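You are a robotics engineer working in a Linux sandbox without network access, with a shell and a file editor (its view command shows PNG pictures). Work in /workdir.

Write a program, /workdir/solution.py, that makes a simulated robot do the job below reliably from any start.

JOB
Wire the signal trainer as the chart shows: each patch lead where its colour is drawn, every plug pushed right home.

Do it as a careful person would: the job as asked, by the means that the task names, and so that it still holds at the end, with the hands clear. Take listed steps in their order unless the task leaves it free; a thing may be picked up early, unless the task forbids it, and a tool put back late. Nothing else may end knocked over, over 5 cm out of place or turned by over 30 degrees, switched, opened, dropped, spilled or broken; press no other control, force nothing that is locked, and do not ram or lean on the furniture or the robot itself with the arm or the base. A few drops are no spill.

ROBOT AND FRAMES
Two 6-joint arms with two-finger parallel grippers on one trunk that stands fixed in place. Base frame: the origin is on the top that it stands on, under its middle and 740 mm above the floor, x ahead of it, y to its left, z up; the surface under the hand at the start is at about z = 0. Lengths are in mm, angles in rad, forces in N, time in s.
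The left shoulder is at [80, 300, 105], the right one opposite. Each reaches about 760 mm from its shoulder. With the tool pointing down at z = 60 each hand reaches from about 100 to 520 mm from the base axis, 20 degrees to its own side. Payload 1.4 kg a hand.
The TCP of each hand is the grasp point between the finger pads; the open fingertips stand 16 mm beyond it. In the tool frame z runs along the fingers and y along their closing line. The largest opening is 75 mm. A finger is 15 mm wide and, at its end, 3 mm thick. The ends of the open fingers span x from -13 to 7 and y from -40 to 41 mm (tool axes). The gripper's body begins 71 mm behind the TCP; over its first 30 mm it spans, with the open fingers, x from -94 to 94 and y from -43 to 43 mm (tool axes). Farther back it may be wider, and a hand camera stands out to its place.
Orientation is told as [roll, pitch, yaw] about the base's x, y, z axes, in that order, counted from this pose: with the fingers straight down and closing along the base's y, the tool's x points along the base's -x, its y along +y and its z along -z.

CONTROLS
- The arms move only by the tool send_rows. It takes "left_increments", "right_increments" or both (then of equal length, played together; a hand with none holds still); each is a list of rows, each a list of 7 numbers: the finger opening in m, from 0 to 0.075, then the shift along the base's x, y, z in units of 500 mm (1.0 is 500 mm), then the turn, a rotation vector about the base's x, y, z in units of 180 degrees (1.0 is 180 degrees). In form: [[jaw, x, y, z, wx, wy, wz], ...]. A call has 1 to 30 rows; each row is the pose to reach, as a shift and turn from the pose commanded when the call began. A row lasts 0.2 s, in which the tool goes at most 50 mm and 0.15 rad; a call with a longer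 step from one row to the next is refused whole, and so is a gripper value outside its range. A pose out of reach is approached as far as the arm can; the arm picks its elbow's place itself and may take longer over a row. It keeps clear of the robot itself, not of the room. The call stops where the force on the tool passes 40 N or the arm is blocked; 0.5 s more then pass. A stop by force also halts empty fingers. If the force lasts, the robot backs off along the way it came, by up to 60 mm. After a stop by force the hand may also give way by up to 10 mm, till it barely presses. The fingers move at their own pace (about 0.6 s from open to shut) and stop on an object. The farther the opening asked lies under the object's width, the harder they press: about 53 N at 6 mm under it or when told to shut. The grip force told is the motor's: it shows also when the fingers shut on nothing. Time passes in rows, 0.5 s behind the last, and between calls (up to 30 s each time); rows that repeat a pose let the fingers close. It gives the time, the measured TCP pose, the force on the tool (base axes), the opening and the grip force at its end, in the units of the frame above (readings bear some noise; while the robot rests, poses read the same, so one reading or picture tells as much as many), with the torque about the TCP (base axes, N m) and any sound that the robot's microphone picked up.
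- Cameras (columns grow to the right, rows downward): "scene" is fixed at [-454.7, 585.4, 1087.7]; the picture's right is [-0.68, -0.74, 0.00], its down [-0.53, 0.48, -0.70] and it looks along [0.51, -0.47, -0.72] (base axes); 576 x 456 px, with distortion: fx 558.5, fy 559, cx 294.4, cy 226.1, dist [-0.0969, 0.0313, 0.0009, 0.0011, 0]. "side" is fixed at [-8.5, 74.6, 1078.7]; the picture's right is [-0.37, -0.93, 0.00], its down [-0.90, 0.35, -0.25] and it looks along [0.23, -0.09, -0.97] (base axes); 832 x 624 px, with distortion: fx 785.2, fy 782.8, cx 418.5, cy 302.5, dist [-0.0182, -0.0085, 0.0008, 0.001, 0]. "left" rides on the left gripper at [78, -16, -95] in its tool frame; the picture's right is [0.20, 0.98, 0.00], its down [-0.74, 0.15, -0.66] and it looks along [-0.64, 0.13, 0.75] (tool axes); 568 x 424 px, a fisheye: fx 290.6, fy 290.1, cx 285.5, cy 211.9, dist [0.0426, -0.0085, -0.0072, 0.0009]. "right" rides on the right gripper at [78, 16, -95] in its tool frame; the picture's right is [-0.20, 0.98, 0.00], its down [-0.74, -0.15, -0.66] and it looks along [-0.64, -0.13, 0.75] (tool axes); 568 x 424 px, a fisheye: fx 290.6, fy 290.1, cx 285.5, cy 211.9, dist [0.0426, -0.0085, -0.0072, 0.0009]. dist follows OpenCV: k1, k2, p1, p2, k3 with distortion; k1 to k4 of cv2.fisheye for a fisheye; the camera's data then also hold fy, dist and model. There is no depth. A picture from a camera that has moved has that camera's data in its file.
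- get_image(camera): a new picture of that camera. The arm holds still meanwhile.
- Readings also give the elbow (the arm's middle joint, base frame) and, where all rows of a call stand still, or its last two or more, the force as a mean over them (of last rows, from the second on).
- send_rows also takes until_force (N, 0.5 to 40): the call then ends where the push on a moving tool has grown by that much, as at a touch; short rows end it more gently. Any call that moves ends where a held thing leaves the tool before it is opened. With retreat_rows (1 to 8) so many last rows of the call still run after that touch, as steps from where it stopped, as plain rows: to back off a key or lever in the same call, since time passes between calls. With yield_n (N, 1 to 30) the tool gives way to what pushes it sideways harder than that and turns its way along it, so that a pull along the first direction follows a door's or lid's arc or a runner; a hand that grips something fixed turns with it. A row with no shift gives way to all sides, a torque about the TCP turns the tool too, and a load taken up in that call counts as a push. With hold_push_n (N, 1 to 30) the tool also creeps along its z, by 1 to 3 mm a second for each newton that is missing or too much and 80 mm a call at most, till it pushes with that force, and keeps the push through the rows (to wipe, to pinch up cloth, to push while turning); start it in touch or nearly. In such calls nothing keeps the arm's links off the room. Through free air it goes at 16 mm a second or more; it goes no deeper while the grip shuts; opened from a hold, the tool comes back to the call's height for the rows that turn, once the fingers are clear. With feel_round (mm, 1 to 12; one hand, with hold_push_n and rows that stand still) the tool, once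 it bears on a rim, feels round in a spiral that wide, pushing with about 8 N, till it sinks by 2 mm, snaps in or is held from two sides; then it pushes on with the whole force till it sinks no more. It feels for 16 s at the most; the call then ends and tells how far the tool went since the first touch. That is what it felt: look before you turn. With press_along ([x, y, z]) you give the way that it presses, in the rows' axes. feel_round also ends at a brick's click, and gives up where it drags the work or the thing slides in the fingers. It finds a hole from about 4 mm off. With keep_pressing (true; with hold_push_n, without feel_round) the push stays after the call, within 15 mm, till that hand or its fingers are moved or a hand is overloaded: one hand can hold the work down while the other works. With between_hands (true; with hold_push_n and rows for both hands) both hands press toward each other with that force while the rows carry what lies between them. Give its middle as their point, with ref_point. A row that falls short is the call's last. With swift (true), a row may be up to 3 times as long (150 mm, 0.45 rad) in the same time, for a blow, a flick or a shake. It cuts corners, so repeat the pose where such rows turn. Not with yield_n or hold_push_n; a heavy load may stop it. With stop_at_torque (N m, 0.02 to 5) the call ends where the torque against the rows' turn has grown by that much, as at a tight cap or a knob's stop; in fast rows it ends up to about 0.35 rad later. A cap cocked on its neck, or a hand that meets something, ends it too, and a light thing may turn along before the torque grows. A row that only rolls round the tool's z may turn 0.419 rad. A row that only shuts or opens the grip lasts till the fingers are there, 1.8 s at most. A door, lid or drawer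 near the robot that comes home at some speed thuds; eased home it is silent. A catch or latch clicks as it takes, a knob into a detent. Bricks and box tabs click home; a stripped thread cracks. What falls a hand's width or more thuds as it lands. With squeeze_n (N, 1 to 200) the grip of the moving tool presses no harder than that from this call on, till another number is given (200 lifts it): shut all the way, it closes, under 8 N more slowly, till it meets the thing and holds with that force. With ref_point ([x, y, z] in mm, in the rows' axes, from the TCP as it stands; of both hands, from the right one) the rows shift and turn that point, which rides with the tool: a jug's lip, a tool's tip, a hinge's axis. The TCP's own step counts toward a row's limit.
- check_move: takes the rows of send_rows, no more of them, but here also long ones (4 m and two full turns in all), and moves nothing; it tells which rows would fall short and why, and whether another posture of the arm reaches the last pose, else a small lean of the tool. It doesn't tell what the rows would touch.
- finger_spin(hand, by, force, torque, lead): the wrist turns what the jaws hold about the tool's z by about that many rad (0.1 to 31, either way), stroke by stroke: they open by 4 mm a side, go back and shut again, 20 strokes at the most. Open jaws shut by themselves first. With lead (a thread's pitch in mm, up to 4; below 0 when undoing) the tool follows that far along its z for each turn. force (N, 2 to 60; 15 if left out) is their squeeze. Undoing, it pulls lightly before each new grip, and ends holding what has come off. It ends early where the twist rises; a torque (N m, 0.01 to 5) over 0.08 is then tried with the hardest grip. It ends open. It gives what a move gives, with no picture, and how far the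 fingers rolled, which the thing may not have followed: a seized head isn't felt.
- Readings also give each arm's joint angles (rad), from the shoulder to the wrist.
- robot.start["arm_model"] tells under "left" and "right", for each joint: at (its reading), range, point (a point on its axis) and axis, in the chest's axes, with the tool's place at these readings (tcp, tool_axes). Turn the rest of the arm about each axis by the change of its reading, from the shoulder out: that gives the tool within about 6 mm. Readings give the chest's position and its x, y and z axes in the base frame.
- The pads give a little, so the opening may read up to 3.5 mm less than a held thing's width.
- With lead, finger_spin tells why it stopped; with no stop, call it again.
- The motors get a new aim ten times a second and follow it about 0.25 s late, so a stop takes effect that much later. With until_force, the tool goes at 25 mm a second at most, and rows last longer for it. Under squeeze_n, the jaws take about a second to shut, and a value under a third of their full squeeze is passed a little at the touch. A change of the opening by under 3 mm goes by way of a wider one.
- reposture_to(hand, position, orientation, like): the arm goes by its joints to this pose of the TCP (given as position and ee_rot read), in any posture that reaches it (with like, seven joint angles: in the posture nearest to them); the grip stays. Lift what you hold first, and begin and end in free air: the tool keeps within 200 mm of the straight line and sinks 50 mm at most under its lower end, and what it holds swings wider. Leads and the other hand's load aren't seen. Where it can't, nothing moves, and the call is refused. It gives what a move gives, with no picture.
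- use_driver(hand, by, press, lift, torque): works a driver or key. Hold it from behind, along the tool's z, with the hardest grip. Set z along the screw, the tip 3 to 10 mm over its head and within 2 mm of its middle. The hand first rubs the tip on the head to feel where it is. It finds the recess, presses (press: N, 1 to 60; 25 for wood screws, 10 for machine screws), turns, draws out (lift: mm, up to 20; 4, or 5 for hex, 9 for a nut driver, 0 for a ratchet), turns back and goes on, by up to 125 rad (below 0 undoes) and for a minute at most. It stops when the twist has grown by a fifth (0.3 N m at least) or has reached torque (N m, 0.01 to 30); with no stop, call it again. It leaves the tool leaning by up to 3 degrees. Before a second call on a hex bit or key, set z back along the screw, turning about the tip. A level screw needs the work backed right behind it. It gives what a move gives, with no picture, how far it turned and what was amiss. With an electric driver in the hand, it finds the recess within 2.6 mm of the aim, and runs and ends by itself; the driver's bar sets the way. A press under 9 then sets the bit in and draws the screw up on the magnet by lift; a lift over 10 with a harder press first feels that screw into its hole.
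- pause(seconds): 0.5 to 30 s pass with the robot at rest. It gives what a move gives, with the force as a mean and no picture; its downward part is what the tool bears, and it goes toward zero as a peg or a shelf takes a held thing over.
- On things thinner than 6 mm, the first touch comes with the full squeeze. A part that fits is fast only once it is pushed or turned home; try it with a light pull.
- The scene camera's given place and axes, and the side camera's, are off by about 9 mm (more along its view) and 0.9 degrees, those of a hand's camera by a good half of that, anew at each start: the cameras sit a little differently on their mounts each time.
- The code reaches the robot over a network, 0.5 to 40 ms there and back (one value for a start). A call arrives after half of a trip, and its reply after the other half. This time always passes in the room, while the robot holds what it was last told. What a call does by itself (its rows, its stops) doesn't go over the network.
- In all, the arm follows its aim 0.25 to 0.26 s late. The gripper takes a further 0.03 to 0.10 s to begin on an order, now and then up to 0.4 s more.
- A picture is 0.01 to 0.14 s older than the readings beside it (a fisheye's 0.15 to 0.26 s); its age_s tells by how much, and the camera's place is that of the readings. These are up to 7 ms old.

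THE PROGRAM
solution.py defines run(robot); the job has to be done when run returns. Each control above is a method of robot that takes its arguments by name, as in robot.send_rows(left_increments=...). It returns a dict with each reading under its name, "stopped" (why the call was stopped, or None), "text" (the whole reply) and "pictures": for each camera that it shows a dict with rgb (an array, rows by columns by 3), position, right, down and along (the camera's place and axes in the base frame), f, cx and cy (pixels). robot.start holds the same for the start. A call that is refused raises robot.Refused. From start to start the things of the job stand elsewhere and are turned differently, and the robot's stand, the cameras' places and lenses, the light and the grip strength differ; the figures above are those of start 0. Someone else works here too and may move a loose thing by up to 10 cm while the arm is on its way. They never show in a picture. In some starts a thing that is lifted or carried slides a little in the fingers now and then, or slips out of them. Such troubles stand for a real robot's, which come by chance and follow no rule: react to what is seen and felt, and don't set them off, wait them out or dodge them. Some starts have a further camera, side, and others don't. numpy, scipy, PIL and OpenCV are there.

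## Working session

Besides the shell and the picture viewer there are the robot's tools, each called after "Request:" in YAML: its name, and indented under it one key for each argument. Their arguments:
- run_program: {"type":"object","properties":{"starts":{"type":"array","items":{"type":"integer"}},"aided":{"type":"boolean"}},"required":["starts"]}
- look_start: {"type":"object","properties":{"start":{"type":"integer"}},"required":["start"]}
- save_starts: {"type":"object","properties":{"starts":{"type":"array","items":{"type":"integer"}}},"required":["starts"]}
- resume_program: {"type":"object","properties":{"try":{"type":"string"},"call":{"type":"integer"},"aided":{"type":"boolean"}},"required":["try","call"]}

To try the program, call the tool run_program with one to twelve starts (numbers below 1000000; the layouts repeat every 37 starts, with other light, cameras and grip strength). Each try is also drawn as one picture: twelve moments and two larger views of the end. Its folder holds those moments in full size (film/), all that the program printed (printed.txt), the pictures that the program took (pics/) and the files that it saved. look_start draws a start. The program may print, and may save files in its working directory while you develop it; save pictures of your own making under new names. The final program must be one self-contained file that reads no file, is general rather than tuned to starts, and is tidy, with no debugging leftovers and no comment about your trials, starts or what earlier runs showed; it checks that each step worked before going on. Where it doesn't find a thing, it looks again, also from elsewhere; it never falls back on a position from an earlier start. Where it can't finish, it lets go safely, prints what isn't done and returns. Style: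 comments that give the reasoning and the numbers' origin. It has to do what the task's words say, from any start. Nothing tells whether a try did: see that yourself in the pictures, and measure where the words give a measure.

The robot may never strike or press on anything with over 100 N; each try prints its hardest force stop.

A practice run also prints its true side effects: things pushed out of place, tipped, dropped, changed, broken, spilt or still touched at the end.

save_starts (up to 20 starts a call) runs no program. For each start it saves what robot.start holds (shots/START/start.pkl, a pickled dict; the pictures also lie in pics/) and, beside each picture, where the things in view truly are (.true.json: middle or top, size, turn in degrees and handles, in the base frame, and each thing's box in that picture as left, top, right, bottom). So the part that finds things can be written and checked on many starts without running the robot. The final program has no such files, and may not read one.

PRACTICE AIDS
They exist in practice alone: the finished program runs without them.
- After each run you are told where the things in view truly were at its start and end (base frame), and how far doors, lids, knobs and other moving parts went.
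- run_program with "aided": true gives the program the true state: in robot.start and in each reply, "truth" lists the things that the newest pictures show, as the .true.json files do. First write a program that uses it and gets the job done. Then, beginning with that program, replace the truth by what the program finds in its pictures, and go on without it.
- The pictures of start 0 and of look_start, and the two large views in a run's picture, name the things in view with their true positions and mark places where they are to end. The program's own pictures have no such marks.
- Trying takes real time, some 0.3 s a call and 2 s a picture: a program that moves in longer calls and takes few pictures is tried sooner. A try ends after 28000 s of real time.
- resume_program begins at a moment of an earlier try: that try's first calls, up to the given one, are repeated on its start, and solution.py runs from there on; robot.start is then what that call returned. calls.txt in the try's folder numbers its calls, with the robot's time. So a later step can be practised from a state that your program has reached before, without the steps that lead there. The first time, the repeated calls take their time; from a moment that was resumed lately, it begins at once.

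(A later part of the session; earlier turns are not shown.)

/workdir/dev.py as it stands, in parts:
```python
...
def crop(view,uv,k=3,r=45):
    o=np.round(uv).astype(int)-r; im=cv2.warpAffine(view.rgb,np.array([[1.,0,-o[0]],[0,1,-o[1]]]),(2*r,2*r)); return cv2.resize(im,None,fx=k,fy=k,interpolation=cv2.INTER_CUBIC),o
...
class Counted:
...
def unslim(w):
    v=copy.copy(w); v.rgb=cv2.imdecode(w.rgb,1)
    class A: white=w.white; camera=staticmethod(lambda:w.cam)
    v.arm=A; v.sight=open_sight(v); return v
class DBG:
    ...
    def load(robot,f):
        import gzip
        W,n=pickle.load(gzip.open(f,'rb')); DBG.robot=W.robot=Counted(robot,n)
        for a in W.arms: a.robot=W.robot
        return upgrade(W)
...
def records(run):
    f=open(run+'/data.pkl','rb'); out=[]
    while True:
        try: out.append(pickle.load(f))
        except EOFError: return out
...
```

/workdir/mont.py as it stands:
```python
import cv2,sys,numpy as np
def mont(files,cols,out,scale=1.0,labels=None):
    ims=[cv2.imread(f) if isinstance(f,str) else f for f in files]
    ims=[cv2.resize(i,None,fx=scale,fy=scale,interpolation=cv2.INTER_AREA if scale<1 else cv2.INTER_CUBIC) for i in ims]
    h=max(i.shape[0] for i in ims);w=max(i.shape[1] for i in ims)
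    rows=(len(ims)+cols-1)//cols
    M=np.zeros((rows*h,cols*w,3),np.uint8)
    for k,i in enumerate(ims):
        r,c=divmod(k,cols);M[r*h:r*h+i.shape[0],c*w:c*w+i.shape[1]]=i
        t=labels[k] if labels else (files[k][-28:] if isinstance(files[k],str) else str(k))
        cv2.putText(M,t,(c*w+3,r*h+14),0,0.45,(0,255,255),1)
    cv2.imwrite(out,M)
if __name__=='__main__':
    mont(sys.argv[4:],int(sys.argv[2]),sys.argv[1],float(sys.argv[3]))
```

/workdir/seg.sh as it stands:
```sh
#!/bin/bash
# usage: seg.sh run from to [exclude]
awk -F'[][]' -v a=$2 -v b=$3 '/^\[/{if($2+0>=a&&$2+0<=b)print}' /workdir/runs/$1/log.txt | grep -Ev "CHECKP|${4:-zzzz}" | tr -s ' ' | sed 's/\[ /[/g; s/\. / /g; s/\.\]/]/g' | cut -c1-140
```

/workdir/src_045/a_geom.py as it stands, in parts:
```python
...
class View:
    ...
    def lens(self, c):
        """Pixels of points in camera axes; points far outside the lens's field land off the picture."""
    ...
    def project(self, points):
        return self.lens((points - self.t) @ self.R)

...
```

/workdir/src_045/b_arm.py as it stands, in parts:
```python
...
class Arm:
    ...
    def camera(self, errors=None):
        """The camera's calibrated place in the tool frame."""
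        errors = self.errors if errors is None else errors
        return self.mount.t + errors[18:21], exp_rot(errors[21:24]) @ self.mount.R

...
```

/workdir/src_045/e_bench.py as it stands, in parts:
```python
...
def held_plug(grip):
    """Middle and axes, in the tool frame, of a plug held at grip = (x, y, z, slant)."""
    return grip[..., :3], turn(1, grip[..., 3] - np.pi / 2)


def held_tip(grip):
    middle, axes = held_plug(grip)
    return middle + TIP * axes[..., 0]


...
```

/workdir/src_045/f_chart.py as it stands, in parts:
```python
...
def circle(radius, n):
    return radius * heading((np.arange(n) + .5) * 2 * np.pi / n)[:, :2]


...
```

```bash
cd /workdir && ./seg.sh 045_start56 262 380 "rises|stroke|pull |press|down|plans|plugs|over it|travel" | cut -c1-150 | head -50; cat px.py; python3 px.py 045 6 56:262:378:0:6 50:768:851:12:6 85:648:745:12:6
```

```text
[262] pivot 7 1.44 short -1.14 2.13 11.8 4.4
[263] pivot 8 1.21 short -0.49 1.56 11.8 4.2
[264] pivoted at [-112 147.9 86.9] wound, spare [32.5 275 ]
[265] held [-0 0 19.4] 19 -> [-3.9 -0.8 18.8] 19 sc 51 far 53@20 w 11.8 truth [-3.2 2.6 20.7] 19
[269] hover [1.4 1.4 2.2] side -156.37 wound, spare [118.7 275 ]
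[270] held [-3.9 -0.8 18.8] 19 -> [-4.4 -0.2 19.5] 15 sc 41 far 45@16 w 10.9 truth [-2.3 1.6 18.1] 18
[270] sight 0 tip-hole [2.5 3.8 22 ] mouth-kin [1.4 -0.5 -0 ]
[274] peck 0.1 [-1.6 -0.3 -2.6] [-6.4 -0.6 2.1]
[278] held [-3.5 -0 17.6] 15 -> [-3.2 0 16.7] 12 sc 34 far 37@7 w 10.9 truth [-0.1 0.8 18.7] 12
[278] sight 0 tip-hole [2.7 0.5 22.1] mouth-kin [0.8 -0.5 0.1]
[281] peck 0.42 [-1.5 0.5 -0.6] [-4 -3 6.4]
[285] held [-3.4 -0 17.2] 12 -> [-2.9 0.1 16.8] 10 sc 42 far 41@8 w 10.9 truth [0.5 0.9 17.9] 6
[285] sight 0 tip-hole [1.5 0.3 21.9] mouth-kin [1 -0.2 0.3]
[292] peck 1.25 [-0.4 1.4 -1.1] [-5 -2.1 9.2]
[294] == STIR 20
[300] held [-2.8 0.1 16.7] 10 -> [-2.3 -0.2 16.9] 6 sc 20 far 24@22 w 10.9 truth [0.2 1.6 18.7] 0
[300] sight 0 tip-hole [2.7 1 7.2] mouth-kin [0.1 -1 0.4]
[305] peck 0.2 [-0.9 -0.1 -1.4] [-3.6 -1.6 4.2]
[309] held [-2.2 -0.1 16.6] 6 -> [-2.2 0.1 17.1] 7 sc 35 far 44@23 w 10.9 truth [-1.9 1.1 18.5] 18
[309] sight 0 tip-hole [0.9 -0.2 9.6] mouth-kin [0.6 -0.5 0.2]
[312] peck 0.4 [-0.3 -0.1 -1.8] [-4.4 0.8 7.9]
[316] held [-1.7 0.2 16.2] 7 -> [-1.9 0 16.6] 9 sc 30 far 31@18 w 10.9 truth [-1.3 0.4 19.2] 18
[316] sight 0 tip-hole [0.1 -1.3 7.4] mouth-kin [0.2 0.1 0.7]
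[319] peck 0.57 [-1.6 -0.6 -1.4] [-5 -0.5 6.7]
[323] held [-1.7 0.1 16.2] 9 -> [-1.4 -0.1 18.3] 15 sc 19 far 24@17 w 10.9 truth [-1.9 0.4 19.4] 18
[323] sight 0 tip-hole [-6.1 -2.5 4.1] mouth-kin [0.3 -0.1 0.5]
[330] peck 0.34 [-1.7 -0.7 -2.9] [-4.6 0.8 6 ]
[333] == STIR 30
[339] held [-0.4 0.1 16.1] 15 -> [-2.1 0.5 15.4] 11 sc 18 far 23@7 w 10.9 truth [-1.1 1 18 ] 10
[339] sight 0 tip-hole [3.3 1.8 8.3] mouth-kin [0.3 -0.6 0 ]
[342] peck 0.36 [0.1 -0.6 0.6] [-5.8 -0.1 4.4]
[346] held [-2.9 0.4 17.2] 11 -> [-2.5 0.2 16.3] 8 sc 26 far 25@7 w 10.9 truth [-0.5 0.3 19.2] 4
[346] sight 0 tip-hole [3 -0.1 11.2] mouth-kin [0.1 0.3 -0.4]
[350] peck 0.33 [-1.1 -0.1 0.4] [-3.5 -1.2 4.7]
[354] held [-3.2 0 17.8] 8 -> [-3.6 -0.3 18.7] 12 sc 31 far 35@17 w 10.9 truth [-1.7 1 18.6] 18
[354] sight 0 tip-hole [-0.4 0.8 7.1] mouth-kin [0.5 -0.5 0.5]
[361] peck 0.19 [-1 0.2 -2.7] [-4.5 1 6.8]
[366] held [-2.7 -0.1 16.8] 12 -> [-3.3 -0.6 19.1] 19 sc 19 far 31@19 w 10.9 truth [-1.1 -0.6 19.2] 18
[366] sight 0 tip-hole [-5.5 -1.6 3.5] mouth-kin [0.2 1.2 0.7]
[370] peck 0.57 [-1.5 -0.9 -3.5] [-5.3 -1 7.1]
[373] == STIR 40
[378] SETBACK the plug did not go into socket 24 V
[380] outside
from dev import *
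import sys
# usage: px.py run cols start:from:to:socket:n  : the n views (spread by direction) about a socket
ims=[];L=[]
for a in sys.argv[3:]:
    s,f,t,k,n=map(int,a.split(':')); C=[]
    for r in records(f'runs/{sys.argv[1]}_start{s}'):
        if r[1]=='view' and f<=r[0]<=t:
            v=unslim(r[2]).within(r[3],turn(2,r[4])); uv=v.project(SOCKETS[k]+10*UP)
            if sample(v.sight,uv[None])[0] and norm(v.t-SOCKETS[k])<300: C.append((r[0],v,uv))
    ch=C[:1]
    while len(ch)<min(n,len(C)): ch.append(max(C,key=lambda c:min(norm(unit(c[1].t-SOCKETS[k])-unit(o[1].t-SOCKETS[k])) for o in ch)))
    for c,v,uv in ch:
        rr=int(290*60/norm(v.t-SOCKETS[k])); ims.append(cv2.resize(crop(v,uv,1,rr)[0][...,::-1].copy(),(290,290),interpolation=cv2.INTER_CUBIC)); L.append(f'{s}:{c}')
mont(ims,int(sys.argv[2]),'v/a.png',1,labels=L)
```

View /workdir/v/a.png

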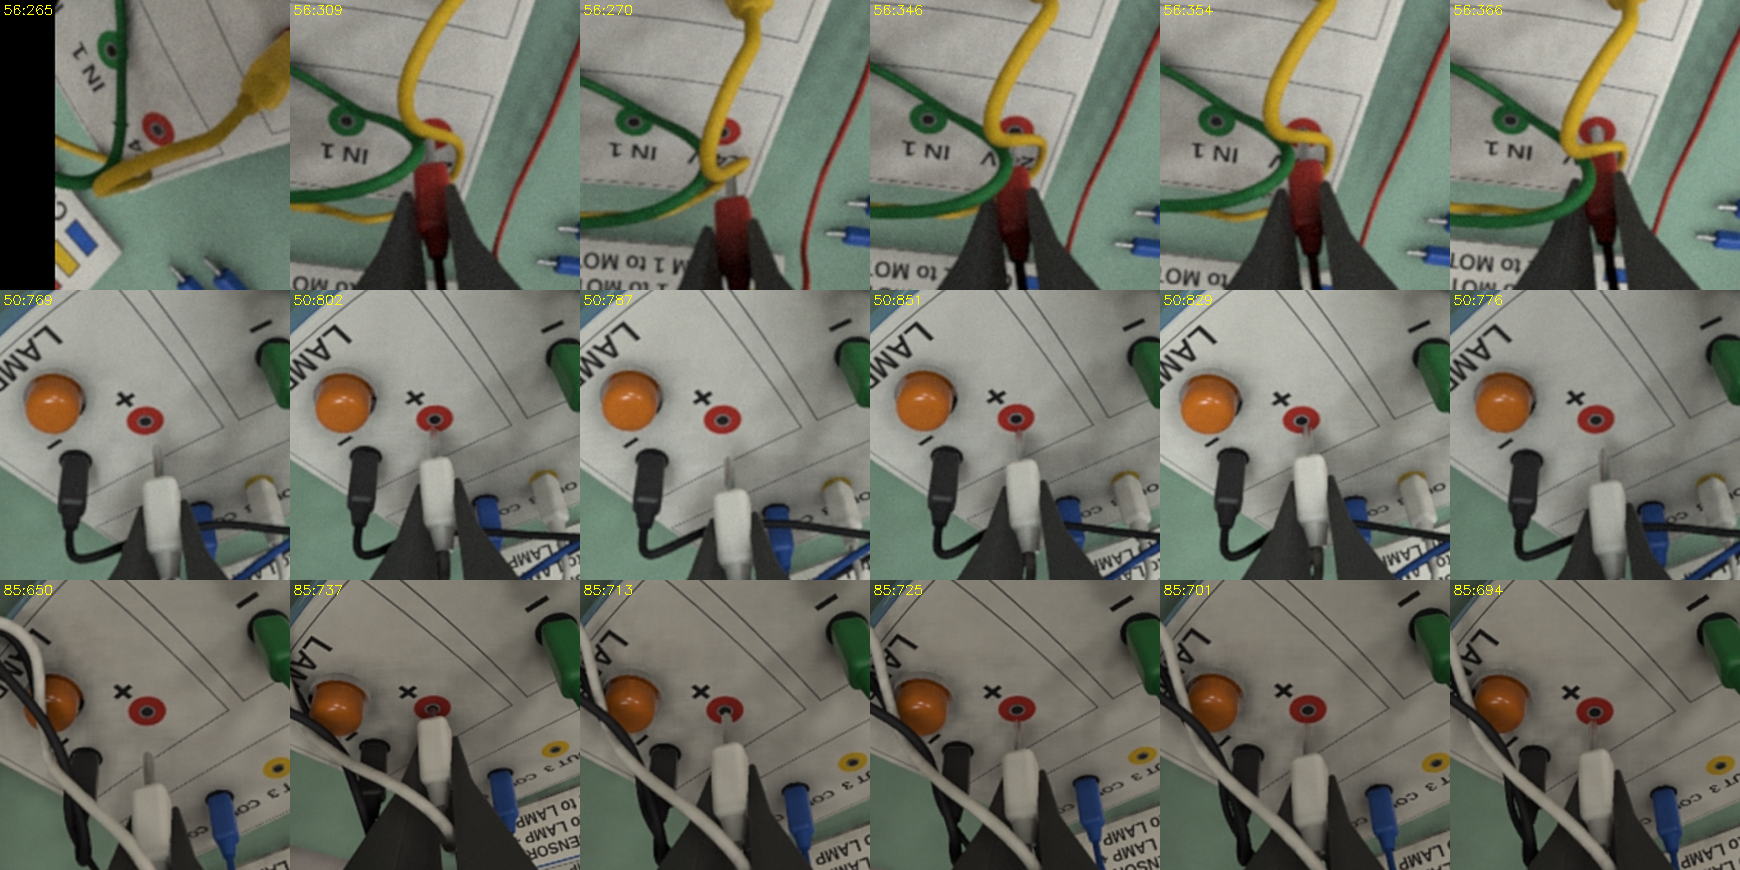

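```bash
cd /workdir && cat > t81.py <<'E'
from dev import *
import sys
D=[]
for run in ('041','042','043','044','045'):
  for d in glob.glob(f'runs/{run}_start*'):
    try: R=records(d)
    except Exception as e: continue
    V={r[0]:r[2] for r in R if r[1]=='view'}; H=[]
    for r in R:
        if r[1]=='taken': H=[]
        if r[1]=='held': H.append(r)
        if r[1]=='home' and H:
            if r[2] in GREYS and r[0]-H[-1][0]<22:
                D.append((d[5:],H[-1][0],r[2],V[H[-1][0]],H[-1][3],H[-1][4],r[3],len(H)))
            H=[]
pickle.dump(D,open('v/whites.pkl','wb')); print(len(D),collections.Counter((x[0][:3],x[2]) for x in D))
E
python3 t81.py; cat > t82.py <<'E'
from dev import *
D=[x for x in pickle.load(open('v/whites.pkl','rb')) if x[2]=='white'][-60:]
ims=[];L=[]
for d,n,c,w,b,g,T,k in D:
    v=unslim(w); lens=v.at(*v.arm.camera()); m,A=held_plug(T); im,o=crop(lens,lens.project(m+A[:,0]*12),2,42)
    cv2.circle(im,tuple(np.round((lens.project(held_tip(T))-o+.5)*2-.5).astype(int).tolist()),1,(255,0,255),-1)
    ims.append(im[...,::-1].copy()); L.append(d[:3]+d[9:]+':%d'%n)
mont(ims,10,'v/a.png',1,labels=L)
E
python3 t82.py
```

```text
117 Counter({('044', 'black'): 25, ('045', 'black'): 25, ('041', 'black'): 21, ('045', 'white'): 21, ('044', 'white'): 14, ('041', 'white'): 11})
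```

View /workdir/v/a.png

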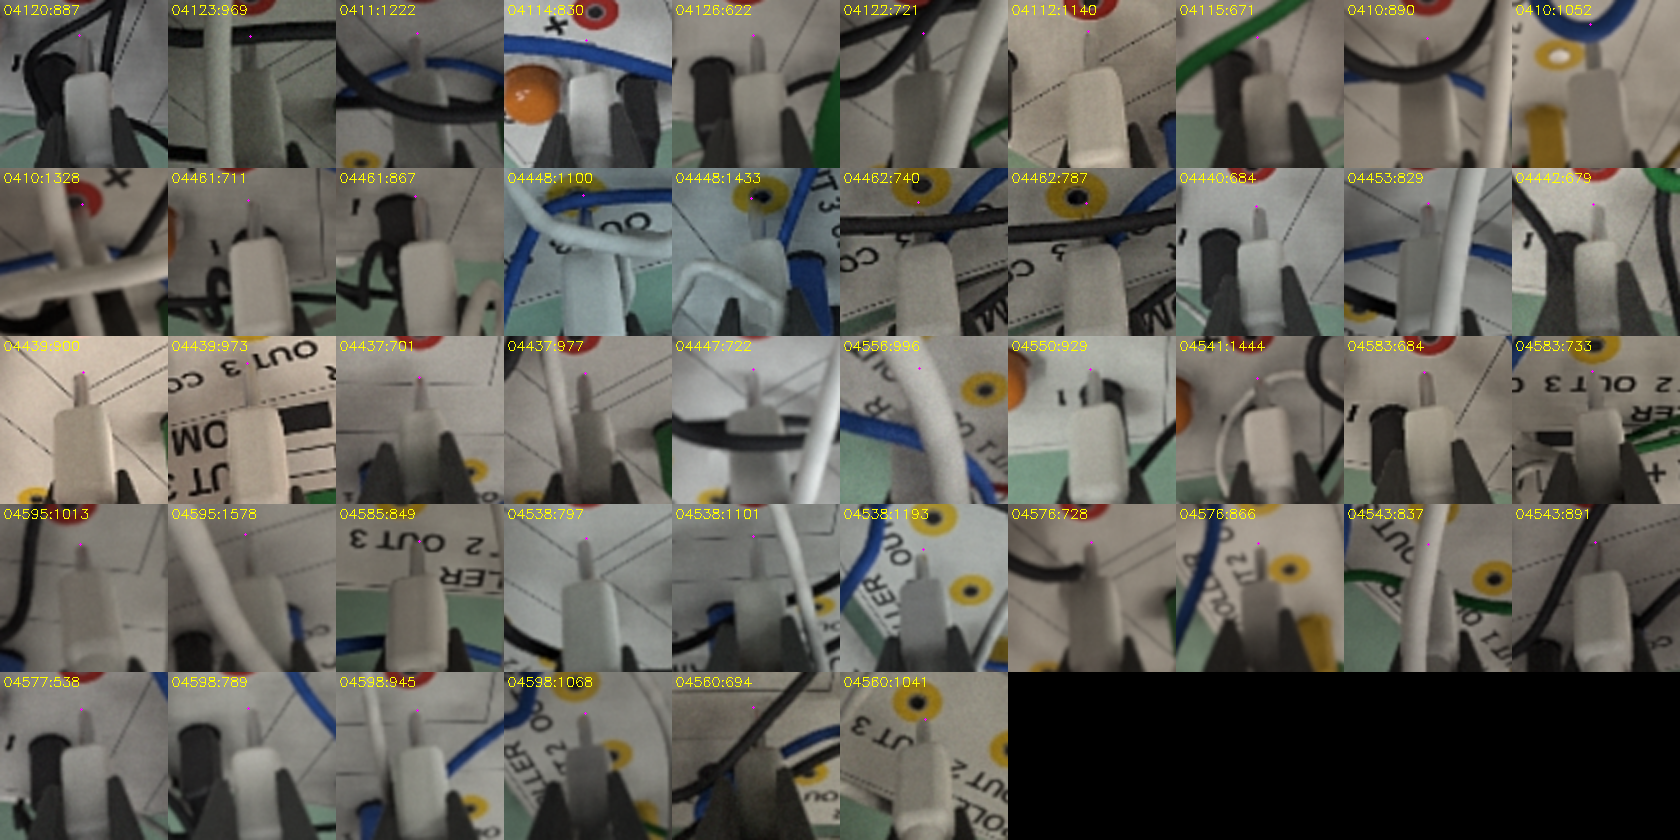

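```bash
cd /workdir && wc -l src/*.py && cat build.py && cat res.sh && cat src/h_job.py
```

```text
   226 src/a_geom.py
   183 src/b_arm.py
   177 src/c_panel.py
   237 src/d_plug.py
   385 src/e_bench.py
    85 src/f_chart.py
   310 src/g_setup.py
   929 src/h_job.py
  2532 total
import glob,sys
def source(): return ''.join(open(f).read() for f in sorted(glob.glob('/workdir/src/*.py')))
if __name__=='__main__': open('/workdir/solution.py','w').write(source())
#!/bin/bash
# usage: res.sh run call [python lines]   (no args: whole run)
if [ -z "$1" ]; then printf "import sys\nsys.path.insert(0,'/workdir')\nfrom dev import *\n" > /workdir/solution.py; exit; fi
cat > /workdir/solution.py <<F
import sys
sys.path.insert(0,'/workdir')
from dev import *
def run(robot):
    W=DBG.load(robot,'/workdir/runs/$1/ck_$2.pkl')
    for a in W.arms: a.tether=None
    ${3:-W.connect_all()}
F


# ---------------------------------------------------------------- the job

Sighting = collections.namedtuple('Sighting', 'quality pose sure floor clutter')
Plan = collections.namedtuple('Plan', 'cost arm plug grasp tether socket slant')


# The mouth takes the pin from 1.5 mm off. Across the line of sight the tip is known to 0.8 mm;
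# along it, these are the places (mm) that it tries.
ASIDE = 0, 0, 2.2, -2.2, 0, 4.4, -4.4, 1.1, -1.1, 6.6, -6.6


def upright(grip, slack=0.):
    """Whether a plug is held so that its pin shows and the hand can set it upright over the panel."""
    return 6 * DEG - slack < grip[3] < 36 * DEG + slack


def holding(arm):
    """Whether the fingers hold a plug's body: 12 mm across its sides, 16 across its corners."""
    return 9.5 < arm.width < 16.8


class Job(Workplace):

    def __init__(self, robot):
        super().__init__(robot)
        self.seen = {}                  # colour: poses in which its loose plugs were last seen
        self.hints = {}                 # colour: where to search first
        self.tried = collections.defaultdict(list)      # colour: where a plug was taken in vain
        self.failures = collections.Counter()           # colour: setbacks since its last plug went in
        self.tangled = set()            # colours whose second plug is better laid out anew
        self.blocked = set()            # sockets that are to be freed of a cable
        self.checked = set()            # sockets whose plugs have been seen right home since they were touched
        self.mended = collections.Counter()             # socket: how often its plug was seated anew
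        self.crossed = {}               # socket: colour of the cable that was seen lying on it
        self.wrung = {colour: [0.] for colour in HUES}          # colour: the twists that its lead has had
        self.colour = self.taken = None                 # the lead in work, and how its plug was taken

    def bare(self, colour):
        return [socket for socket in self.wiring[colour] if socket not in self.bench.seated]

    def filled(self, colour):
        return [socket for socket in self.wiring[colour] if socket in self.bench.seated]

    def takers(self, colour):
        """The arms that can fill any socket that a lead still needs."""
        return [arm for arm in self.workers
                if all(self.bench.slant_for(arm, socket) for socket in self.bare(colour))] or self.workers

    # ------------------------------------------------------------ finding a plug

    def in_reach_of_lead(self, colour, points):
        """Whether a loose plug can lie at these points, given where the lead's other end is."""
        filled = self.filled(colour)
        middle, reach = (SOCKETS[filled[0]], Tether.LENGTH) if filled else (MIDDLE, 480)
        return norm(self.bench.local(points) - middle) < reach

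    def plugs_in(self, view, colour, earlier=None):
        """The loose plugs of a colour in this view, the plainest first.

        A plug that is not plainly flat is only placed for sure with an earlier view from elsewhere.
        """
        bench, (x, y), starts = self.bench, np.round(view.t[:2]), []
        sights = [(v, colour_layers(v, colour) * np.dstack([v.sight] + [v.sight * 0 + 1] * 3)) for v in (view, earlier) if v]
        for floor in (0., TOP):
            spots = grid(x - 330, x + 330, y - 330, y + 330, 1., floor + 6)
            filled = smooth(sample(sights[0][1], view.project(spots))[..., 0], 3)
            middles = spots[::3, ::3][(filled[::3, ::3] > .6) & (smooth(filled, 15)[::3, ::3] < .7)]
            middles = middles[(bench.floor(middles) == floor) & self.in_reach_of_lead(colour, middles)]
            middles = middles[bench.shown(view.t, middles)]
            starts += [(start, floor) for start in (plug_candidates(*sights[0], middles) if len(middles) else ())]
        found, clutter = [], Clutter(bench, [v for v, _ in sights])
        for start, floor in starts:
            pose, quality = fit_plug(sights[:1], start, floor, .05)
            sure = quality > .76 and floor == 0
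            if not sure:
                pose, quality = max([(pose, quality), fit_plug(sights[:1], pose, floor, .7)], key=lambda fit: fit[1])
            if not sure and earlier and quality > .35:
                # It may hang higher up on the same line of sight.
                ray = view.t - pose[:3]
                both = max((fit_plug(sights, pose + np.r_[lift * ray / ray[2], 0, 0, 0], floor, 1.) for lift in (0, 8, 20)),
                           key=lambda fit: fit[1])
                if both[1] > max(.5 if floor else .4, .7 * quality):
                    (pose, quality), sure = both, True
            # On the panel, seated plugs, cables and print can pass for a lying plug in any one view.
            if floor == 0 or (bench.shown(view.t, pose[None, :3])[0] and (sure or not earlier)
                              and quality > (.68 if colour == 'white' else .52)):
                found.append(Sighting(quality, pose, sure, floor, clutter))
        found.sort(key=lambda plug: .3 * (plug.floor > 0 and not plug.sure) - plug.quality - .1 * plug.sure)
        found = [plug for i, plug in enumerate(found) if all(norm(plug.pose[:3] - o.pose[:3]) > 11.5 for o in found[:i])]
        DBG.plugs(self, view, colour, found)  #DBG
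        # Plugs fit by 0.5 to 0.9; cables, print and shadows stay under 0.45.
        return [plug for plug in found if plug.quality > (.42 if plug.sure else .48)]

    def outlooks(self, spots):
        """Postures all over the bench, as (arm, motor angles, price, how well each spot shows)."""
        bench = self.bench
        targets = bench.world(grid(-250, 71, -300, 301, 80.).reshape(-1, 3))
        for arm in self.workers:
            lens = arm.mount.at(*arm.camera())
            lens.arm, lens.width = arm, SHUT
            sight = cv2.erode(open_sight(lens), np.ones((41, 41)), borderValue=0)
            for target in targets[[norm(spots - target).min() < 70 for target in targets]]:
                q, cost = bench.viewpoints(arm, target, (210, 260), 135, tilts=(-30, -15, 0, 15))
                for i in np.argsort(cost + 2 * bench.random.random(len(q)))[:3]:
                    if cost[i] < np.inf:
                        p, R = arm.place(q[i])
                        eye = p + R @ lens.t
                        shows = sample(sight, lens.project((spots - p) @ R)) * ramp(norm(spots - eye), 380, 260)
                        shows[shows > 0] *= bench.shown(eye, spots[shows > 0])
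                        yield arm, q[i], cost[i], shows

    def search(self, colour):
        """Yields the plugs seen in one view after another, each showing the most that has not been seen yet."""
        bench = self.bench
        spots = bench.world(grid(-400, 260, -420, 421, 16.).reshape(-1, 3))
        spots[:, 2] = bench.floor(spots) + 6
        spots = spots[self.in_reach_of_lead(colour, spots) & (bench.clearance(spots) > 3)]
        # Likely places are where the plug was last known to be, and near the trainer.
        unseen = ((.15 + ramp(norm(spots - self.hints.get(colour, bench.t)), 200, 0))
                  * (1 + 2 * ramp(box_distance(bench.local(spots), *CASE), 120, 0)))
        outlooks = list(self.outlooks(spots))
        for _ in range(min(12, len(outlooks))):
            arm, q, _, shows = outlooks.pop(np.argmax([
                shows @ unseen / (1 + .15 * cost + .1 * norm(q - arm.q) + .3 * (arm is not self.active))
                for arm, q, cost, shows in outlooks]))
            arm.jaw = SHUT
            with contextlib.suppress(Setback):
                self.travel(arm, q, 135, hold=2)
                view = self.look(arm)
                unseen *= 1 - .85 * shows
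                yield self.plugs_in(view, colour)

    def jinx(self, colour, plug):
        """A surcharge for each time that taking a plug from there came to nothing."""
        return sum(3.5 for at in self.tried[colour] if norm(at - plug.pose[:3]) < 28)

    def plan(self, colour, loyalty):
        """The cheapest way to take one of the plugs seen, turn it and bring it over a socket, or None.

        A change of arms is priced at `loyalty`.
        """
        bench, plugs, plans = self.bench, self.seen[colour], []
        # The nearer free socket comes first, so that the lead's other end is not dragged along.
        socket, other = sorted(self.wiring[colour], key=lambda i: (
            i in bench.seated, norm(bench.world(SOCKETS[i]) - plugs[0].pose[:3])))
        fixed = other in bench.seated
        for arm in self.workers:
            for slant in filter(None, [bench.slant_for(arm, socket)]):
                for plug in [plug for plug in plugs[:2] if plug.floor <= plugs[0].floor]:
                    at = plug.pose[:3]
                    anchor = bench.world(SOCKETS[other]) + 45 * UP if fixed else at - 120 * heading(plug.pose[3])
                    # Of two plugs, the one on the socket's side leaves the other uncovered.
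                    covers = max(unit(o.pose[:3] - at) @ unit(bench.world(SOCKETS[socket]) - at) for o in plugs)
                    extra = (1.5 * ramp(covers, 0, .4) + loyalty * (arm is not self.active)
                             + 12 * ramp(plug.quality, .7, .4) + self.jinx(colour, plug))
                    grasps = sorted((grasp for opening in OPENINGS for grasp in bench.grasps(arm, plug, opening)),
                                    key=lambda grasp: grasp.cost)
                    for way in (1, -1):
                        for grasp in [grasp for grasp in grasps if grasp.grip[3] * way > 0][:1]:
                            if plans and grasp.cost + extra > min(plan.cost for plan in plans):
                                continue
                            tether = Tether(arm, arm.solve(grasp.p, grasp.R), way, anchor, fixed)
                            for pivot, _, p, R, _ in bench.pivots(arm, grasp.grip, slant, at, tether)[:1]:
                                insertion = bench.insertions(arm, socket, [slant], tether.after(arm.solve(p, R)))[0][0]
                                plans.append(Plan(extra + grasp.cost + pivot + insertion, arm, plug, grasp, tether, socket, slant))
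        DBG.say('plans', *['%s %s %.1f/%.1f' % (p.arm.hand, 'MP'[int(p.grasp.grip[3] > 0)], p.grasp.cost, p.cost) for p in plans])  #DBG
        return min(plans, key=lambda plan: plan.cost, default=None)

    def approach(self, colour):
        """Finds a loose plug and looks at it from close by till its pose is sure.

        Returns the plug and the plan for it, if there is one.
        """
        views, search = [], filter(None, self.search(colour))
        for attempt in range(9):
            if not self.seen.get(colour):
                self.seen[colour], views = next(search, None), []
            if not self.seen[colour]:
                raise Lost('no loose %s plug was found' % colour)
            plan = self.plan(colour, 3. if views else .4)
            plug = plan.plug if plan else self.seen[colour][0]
            at = plug.pose[:3]
            arm = plan.arm if plan else min(self.workers, key=lambda arm: norm(at - arm.kin.base))
            views = [view for view in views if view.arm is arm and norm(view.t - at) < 260]
            if views and (plug.sure or len(views) > 2) or attempt > 7:
                self.hints[colour] = at
                return plug, plan
            arm.jaw = OPENINGS[0]
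            view = self.look_at(arm, at, (150, 170, 200), plug.floor + 45, unlike=views,
                                near=plan and arm.solve(plan.grasp.p, plan.grasp.R))
            self.seen[colour] = self.plugs_in(view, colour, views[-1] if views else None) if view else []
            views += [view] if view else []

    # ------------------------------------------------------------ taking and turning it

    def hover(self, arm, plug, grasp):
        """Brings the open fingers over a plug and looks once more.

        Returns the grasp, moved with the plug, or None if the plug is not there any more.
        """
        bench, (_, p, R, _, arm.jaw) = self.bench, grasp
        # The way down passes the trainer's edge, so it keeps aside if that is near.
        aside = np.vstack([0 * UP, 7 * heading(np.arange(8) * np.pi / 4)])
        room = bench.room(arm, arm.solve(p + aside[:, None] + np.array([[30], [50]]) * UP, R), arm.jaw, plug.floor)
        self.travel(arm, arm.solve(p + 30 * UP + aside[np.argmax(np.minimum(room.min(1), 9) - norm(aside) / 20)], R), hold=2)
        view = self.look(arm)
        layers = colour_layers(view, self.colour)
        if not bench.shown(view.t, plug.pose[None, :3])[0]:
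            return grasp

        def outline(x, blur):
            poses = plug.pose + x @ np.eye(6)[[0, 1, 3]]
            return plug_fit(view, layers, poses[:, :3], plug_axes(poses), blur,
                            lambda points: sample(view.sight, view.project(points)))

        def fit(doubt):
            def score(x, blur):
                support, length = outline(x, blur)
                return support - .2 * length - ((x / doubt) ** 2).sum(1)
            x = optimise(score, np.zeros(3), doubt)
            return np.divide(*np.add(outline(x[None], 1.5), [[0], [10]]))[0], x
        # The hand may have brushed the cable on its way; a plug that has moved far must show plainly.
        quality, x = fit(np.array([3, 3, .15]))
        if quality < .7 * plug.quality:
            quality, x = max((quality, x), fit(np.array([8, 8, .25])), key=lambda found: found[0])
        DBG.say('over it', x * [1, 1, 1 / DEG], 'q %.2f of %.2f' % (quality, plug.quality))  #DBG
        DBG.box(view, plug.pose + x @ np.eye(6)[[0, 1, 3]], 'over')  #DBG
        if quality < np.interp(norm(x[:2]), [6, 9], [.5, .75]) * plug.quality or norm(x[:2]) > 16 or abs(x[2]) > 25 * DEG:
            return None
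        at, swing = plug.pose[:3], turn(2, x[2])
        moved = grasp._replace(p=at + vec(x[0], x[1], 0) + swing @ (p - at), R=swing @ R)
        q = arm.solve(moved.p, moved.R)
        return moved if arm.kin.margin(q) > .02 and bench.room(arm, q, arm.jaw, plug.floor) > -2 else grasp

    def lower(self, arm, plug, grasp):
        """Lowers the open fingers about a plug, till their tips are on the floor if it lies there."""
< truncated lines 264-685 >
...lifts a plug by as little as 1 mm,
        which only tells together with that cable being seen at its foot.
        """
        bench, views = self.bench, []
        shown, rises, aimed = collections.defaultdict(list), collections.defaultdict(list), collections.Counter()
        cables = dict.fromkeys(sockets, np.zeros((2, len(BRIGHT), 1)))

        def touched(i):
            """For each colour, the chance that its cable lies at the plug: 0.78 by one view, 0.89 by three."""
            return ((cables[i][0] + .4) / (cables[i][1] + .8)).max(1)

        def doubtful(i):
            sure = len(rises[i]) > 2 or len(rises[i]) == 2 and max(rises[i]) <= PROUD
            maybe = .75 < touched(i).max() < .88 and max(rises[i], default=0) > .7
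            return aimed[i] < 3 and (maybe or not sure or max(shown[i], default=0) < .6)

        def proud(i):
            if touched(i).max() > .88:
                return not rises[i] or np.median(rises[i]) > (.8 if self.mended[i] < 2 else PROUD)
            # The white plug's shaded edge makes it seem 0.5 mm higher.
            return (len(rises[i]) > (touched(i).max() < .75)
                    and sorted(rises[i])[(len(rises[i]) - 1) // 3] > PROUD + .5 * (sockets[i] == 'white'))
        while any(map(doubtful, sockets)):
            socket = min(filter(doubtful, sockets), key=lambda i: len(rises[i]) + aimed[i])
            aimed[socket] += 1
            target = bench.world(SOCKETS[socket])
            arm = min(self.workers, key=lambda arm: norm(target - arm.kin.base) + 150 * (arm is not self.active))
            arm.jaw = SHUT
            view = self.look_at(arm, target, (220, 250), 155, unlike=views, tilts=(-35, -25, -15))
            views += [view] if view else []
            placed = view and self.place_view(view)
            if placed:
                layers = all_layers(placed)
                for i, rise in self.rises(placed, layers, sockets).items():
                    rises[i].append(rise)
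                for i, colour in sockets.items():
                    cables[i] = cables[i] + foot_cables(placed, layers, i, colour)
                    if sample(placed.sight, placed.project(SOCKETS[i] + np.outer([0, 26], UP))).all():
                        shown[i].append(standing(placed, layers[colour], i))
        DBG.say('== EXAMINED', len(views), {i: (int(max(shown[i], default=-.1) * 10), np.array(rises[i]).tolist(), BRIGHT[touched(i).argmax()][0] + '%d' % (100 * touched(i).max())) for i in sockets})  #DBG
        for i, colour in sockets.items():
            # The black cable does not show against a collar; only the white lead comes after it.
            self.crossed[i] = (BRIGHT[touched(i).argmax()] if touched(i).max() > .75
                               else 'black' if colour == 'white' else None)
            if max(shown[i], default=0) > .7:
                bench.seated[i] = colour
            elif len(shown[i]) > 2 and max(shown[i]) < .45:
                bench.seated.pop(i, None)
        return [i for i in sockets if i in bench.seated and proud(i)]

    def holds(self, socket, angle=0.):
        """Ways to grip a seated plug by its sides and turn it by an angle, as (price, arm, camera side, slant)."""
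        bench, swing = self.bench, np.linspace(0, angle, 1 + int(abs(angle) / .25))
        for arm, quarter, slant in itertools.product(self.workers, range(4), np.arange(12, 31, 3) * DEG):
            side = bench.yaw + bench.twists.get(socket, 0.) + quarter * np.pi / 2
            ways = bench.insertions(arm, socket, [slant], sides=side + swing, opening=24)
            if len(ways) == len(swing):
                yield ways[-1][0] + 2 * (arm is not self.active), arm, side, slant

    def grip_seated(self, socket, arm, side, slant):
        """Grips a seated plug; returns the socket's mouth and the grip."""
        body, grip = (COLLAR_HEIGHT + HALF_BODY[0]) * UP, PAD + GRIP_BACK * vec(np.sin(slant), 0, np.cos(slant))
        R, arm.jaw = tool_axes(side, -slant), 24.
        self.travel(arm, arm.solve(self.bench.world(SOCKETS[socket]) + body + 40 * UP - R @ grip, R), hold=2)
        mouth, up = self.sight_socket(self.look(arm), socket)
        R = exp_rot(np.cross(UP, up)) @ R
        p = mouth + body - R @ grip
        for _ in range(3):
            arm.glide(p, R, step=7)
            DBG.say('about it', arm.pose[0] - p, arm.force)  #DBG
            if norm(arm.pose[0] - p) < 3.5 or arm.force[2] > 9:
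                break
        if norm(arm.pose[0] - p) > 7:
            raise Setback('the fingers did not get about the plug')
        arm.grip(0., squeeze_n=200)
        DBG.say('gripped it', arm.width)  #DBG
        if not holding(arm):
            raise Setback('the fingers missed the plug')
        p, R = arm.pose
        return mouth, np.r_[(mouth + body - p) @ R * [1, 0, 1], slant]

    def unplug(self, socket):
        """Pulls a seated plug just out; returns arm, camera side, mouth and axes."""
        ways = sorted(self.holds(socket), key=lambda way: way[0])
        if not ways:
            raise Setback('the plug in socket %s cannot be gripped' % LABELS[socket])
        _, arm, side, slant = ways[0]
        mouth, arm.held = self.grip_seated(socket, arm, side, slant)
        mouth, R = self.felt(arm, mouth)
        if not self.withdraw(arm, mouth):
            arm.held = None
            raise Setback('the plug does not come out')
        del self.bench.seated[socket]
        return arm, side, mouth, R

    def wring(self, crossed):
        """Turns a plug of the lead whose cable lies on a socket, best the nearer one.

        A twisted lead lies down on the panel in a loop that springs back whenever it is swept
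        aside; with another twist, the loop lies elsewhere.
        """
        colour = self.crossed[crossed]
        twists = self.wrung[colour]
        ways = [(price + norm(SOCKETS[socket] - SOCKETS[crossed]) / 12 + abs(twists[-1] + angle)
                 + 8 * ramp(abs(twists[-1] + angle - np.array(twists)), 120 * DEG, 0).sum(), socket, angle, *way)
                for socket in self.filled(colour) for angle in np.array([-120, -90, -60, 60, 90, 120]) * DEG
                for price, *way in self.holds(socket, angle)]
        if not ways:
            raise Setback('no plug of the %s lead can be turned' % colour)
        _, socket, angle, arm, side, slant = min(ways, key=lambda way: way[0])
        DBG.say('== WRING', colour, socket, arm.hand, angle / DEG, 'side', wrap(side - self.bench.yaw) / DEG, slant / DEG)  #DBG
        mouth, grip = self.grip_seated(socket, arm, side, slant)
        p, R = arm.pose
        # Aimed 2 mm low, the hand keeps the plug down; if the plug is fast, the soft wrist tells.
        for swing in turn(2, np.linspace(0, angle, 9)[1:]):
            arm.glide(mouth + swing @ (p - mouth) - 2 * UP, swing @ R, step=8, touching=True)
            DBG.say('swing', arm.pose[0] - mouth - swing @ (p - mouth), (abs(arm.aim - arm.q) * 1e3).round(), arm.force, arm.width)  #DBG
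            if arm.stopped or abs(arm.aim - arm.q)[5] > .1:
                break
        twists.append(twists[-1] + wrap(bearing(arm.pose[1][:, 1]) - bearing(R[:, 1])))
        self.bench.twists[socket] = bearing(arm.pose[1][:, 1]) - self.bench.yaw
        self.checked.discard(socket)
        arm.held, arm.sounds = grip, ''
        self.press(arm, mouth, [14])
        arm.play([arm.q], touching=True)
        self.let_go(arm)

    def unblock(self, socket):
        """Looks which cable lies on a bare socket, and moves it."""
        self.examine({socket: self.colour})
        if self.crossed[socket]:
            self.wring(socket)

    def reseat(self, socket):
        """Frees the cable that is pinched under a plug."""
        DBG.say('== RESEAT', socket)  #DBG
        arm, side, mouth, R = self.unplug(socket)
        self.stir(arm, mouth, R, 26)
        arm.glide(mouth + 7 * UP - R @ held_tip(arm.held), R, hold=2)
        self.seat(arm, socket, side, (mouth, R))

    def open_spot(self, arm):
        """A place for the free end of the lead in work, clear in all recent views."""
        clutters = [Clutter(self.bench, [view]) for view in self.recent]
        return self.bench.open_spot(arm, (self.filled(self.colour) + self.bare(self.colour))[0],
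                                    lambda points: np.max([clutter(points) for clutter in clutters], 0),
                                    self.takers(self.colour))

    def rehang(self, colour):
        """Pulls out a lead's only seated plug, lifts the whole lead, lays its free end down in the
        open and seats the plug again."""
        DBG.say('== REHANG', colour)  #DBG
        bench = self.bench
        self.tangled.discard(colour)
        self.examine({socket: colour for socket in self.wiring[colour]})
        if len(self.filled(colour)) != 1:
            return
        socket, spot = self.filled(colour)[0], self.open_spot(self.active or self.workers[-1])
        arm, _, mouth, _ = self.unplug(socket)
        self.seen[colour], self.hints[colour], self.tried[colour] = [], spot, []
        # With its plugs the lead hangs down 390 mm; it has to clear the arches of the others.
        self.travel(arm, bench.over(arm, mouth, (500, 470, 440), arm.q), 140)
        DBG.outside(self)  #DBG
        for place, heights in ((spot, (500, 470, 440)), (spot, (330, 300)), ((spot + mouth) / 2, (230, 200))):
            if self.advance(arm, [bench.over(arm, place, heights, arm.q)]):
                raise Setback('the lead is caught')
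            DBG.say('hang', bench.local(place), bench.local(arm.pose[0]), arm.q * 100)  #DBG
            DBG.outside(self)  #DBG
        self.insert(arm, socket)

    def recover(self):
        """After a setback: lays a held plug down and lets go. Where it was taken is best, as the way
        back unwinds its cable."""
        arm = self.active
        if arm is None:
            return
        arm.play([arm.q], touching=True, hold=0)
        for taken in (self.taken, None) if arm.held is not None and holding(arm) else ():
            with contextlib.suppress(Setback):
                p, R = (taken.p, taken.R) if taken else arm.place(self.bench.over(arm, self.open_spot(arm), (45, 60), arm.q))
                self.travel(arm, arm.solve(p + UP * max(8, 8 - (p + R @ held_tip(arm.held))[2]), R))
                break
        if arm.held is not None:
            self.hints[self.colour] = arm.pose[0] * [1, 1, 0]
        self.let_go(arm)

    # ------------------------------------------------------------ the whole job

    def attempt(self, colour, step, subject):
        """Runs one step of the work on a lead. After a setback, the hands are left free for the next."""
        DBG.check(self, colour)  #DBG
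        self.colour, self.bench.restless = colour, 1.5 * min(self.failures[colour], 2)
        try:
            if self.shaken:
                self.locate_trainer()
            return step(subject)
        # A refused call, an empty choice or a degenerate fit is a setback like any other.
        except (Setback, self.robot.Refused, LookupError, ValueError) as setback:
            DBG.setback(self, setback)  #DBG
            self.failures[colour] += 1
            if isinstance(setback, Lost) or self.failures[colour] % 4 == 3:
                self.tangled.add(colour)
            self.shaken = True
            self.checked.clear()
            self.recover()

    def in_time(self):
        return max(arm.reply['time'] for arm in self.arms) < 4200

    def wire(self, views):
        for colour in self.wiring:
            for view in views:
                self.seen[colour] = [plug for plug in self.plugs_in(view, colour) if plug.floor == 0]
                if self.seen[colour]:
                    break
        self.connect_all()

    def connect_all(self):
        """Works until an examination finds every plug home; a stubborn lead is put off till the next round."""
        # Leads go first whose sockets lie where the others' slack will fall: in the middle of the
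        # back row if one arm works from straight ahead, of the front row if two work from the sides.
        # The black and the white one are the hardest to see on the panel and go last.
        heap = vec(-15 if len(self.workers) == 1 else -67, 0, TOP)
        order = sorted(self.wiring, key=lambda colour: (
            GREYS.index(colour) if colour in GREYS else -1, norm(SOCKETS[list(self.wiring[colour])] - heap).sum()))
        sockets = {socket: colour for colour in order for socket in self.wiring[colour]}
        for patience in range(5, 100, 4):
            for colour in order:
                while self.bare(colour) and self.failures[colour] < patience and self.in_time():
                    tangled = colour in self.tangled and self.filled(colour)
                    self.attempt(colour, self.rehang if tangled else self.connect, colour)
                    while self.blocked:
                        self.attempt(colour, self.unblock, self.blocked.pop())
            if len(self.bench.seated) == len(sockets):
                unchecked = {socket: colour for socket, colour in sockets.items() if socket not in self.checked}
                proud = self.attempt(order[0], self.examine, unchecked)
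                if proud is not None:
                    self.checked |= self.bench.seated.keys() - proud
                    if all(socket in self.checked or socket in proud and self.mended[socket] > 6 for socket in sockets):
                        return
                for socket in proud or ():
                    if self.mended[socket] and self.crossed[socket] and self.in_time():
                        self.attempt(sockets[socket], self.wring, socket)
                    if self.in_time():
                        self.mended[socket] += 1
                        self.attempt(sockets[socket], self.reseat, socket)
            if not self.in_time():
                return

    def finish(self):
        """Takes the hands clear and tells what is left undone."""
        DBG.say('== DONE', len(self.bench.seated), 't', DBG.robot.t)  #DBG
        with contextlib.suppress(Setback):
            if self.active:
                self.park(self.active)
        undone = ['the %s plug is not in %s' % (colour, LABELS[i]) for colour in self.wiring for i in self.bare(colour)]
        undone += ['the plug in %s was not seen right home' % LABELS[i] for i in self.bench.seated.keys() - self.checked]
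        undone += ['the %s hand is not clear' % arm.hand for arm in self.arms if arm is self.active]
        print('Not done: ' + '; '.join(undone or ['no lead is plugged in']) if undone or not self.wiring
              else 'All leads are plugged in as the chart shows.')


def run(robot):
    robot = DBG.begin(robot)  #DBG
    job = Job(robot)
    try:
        job.wire(job.prepare())
    except (Setback, robot.Refused) as setback:
        print('Stopped:', setback)
    job.finish()
```

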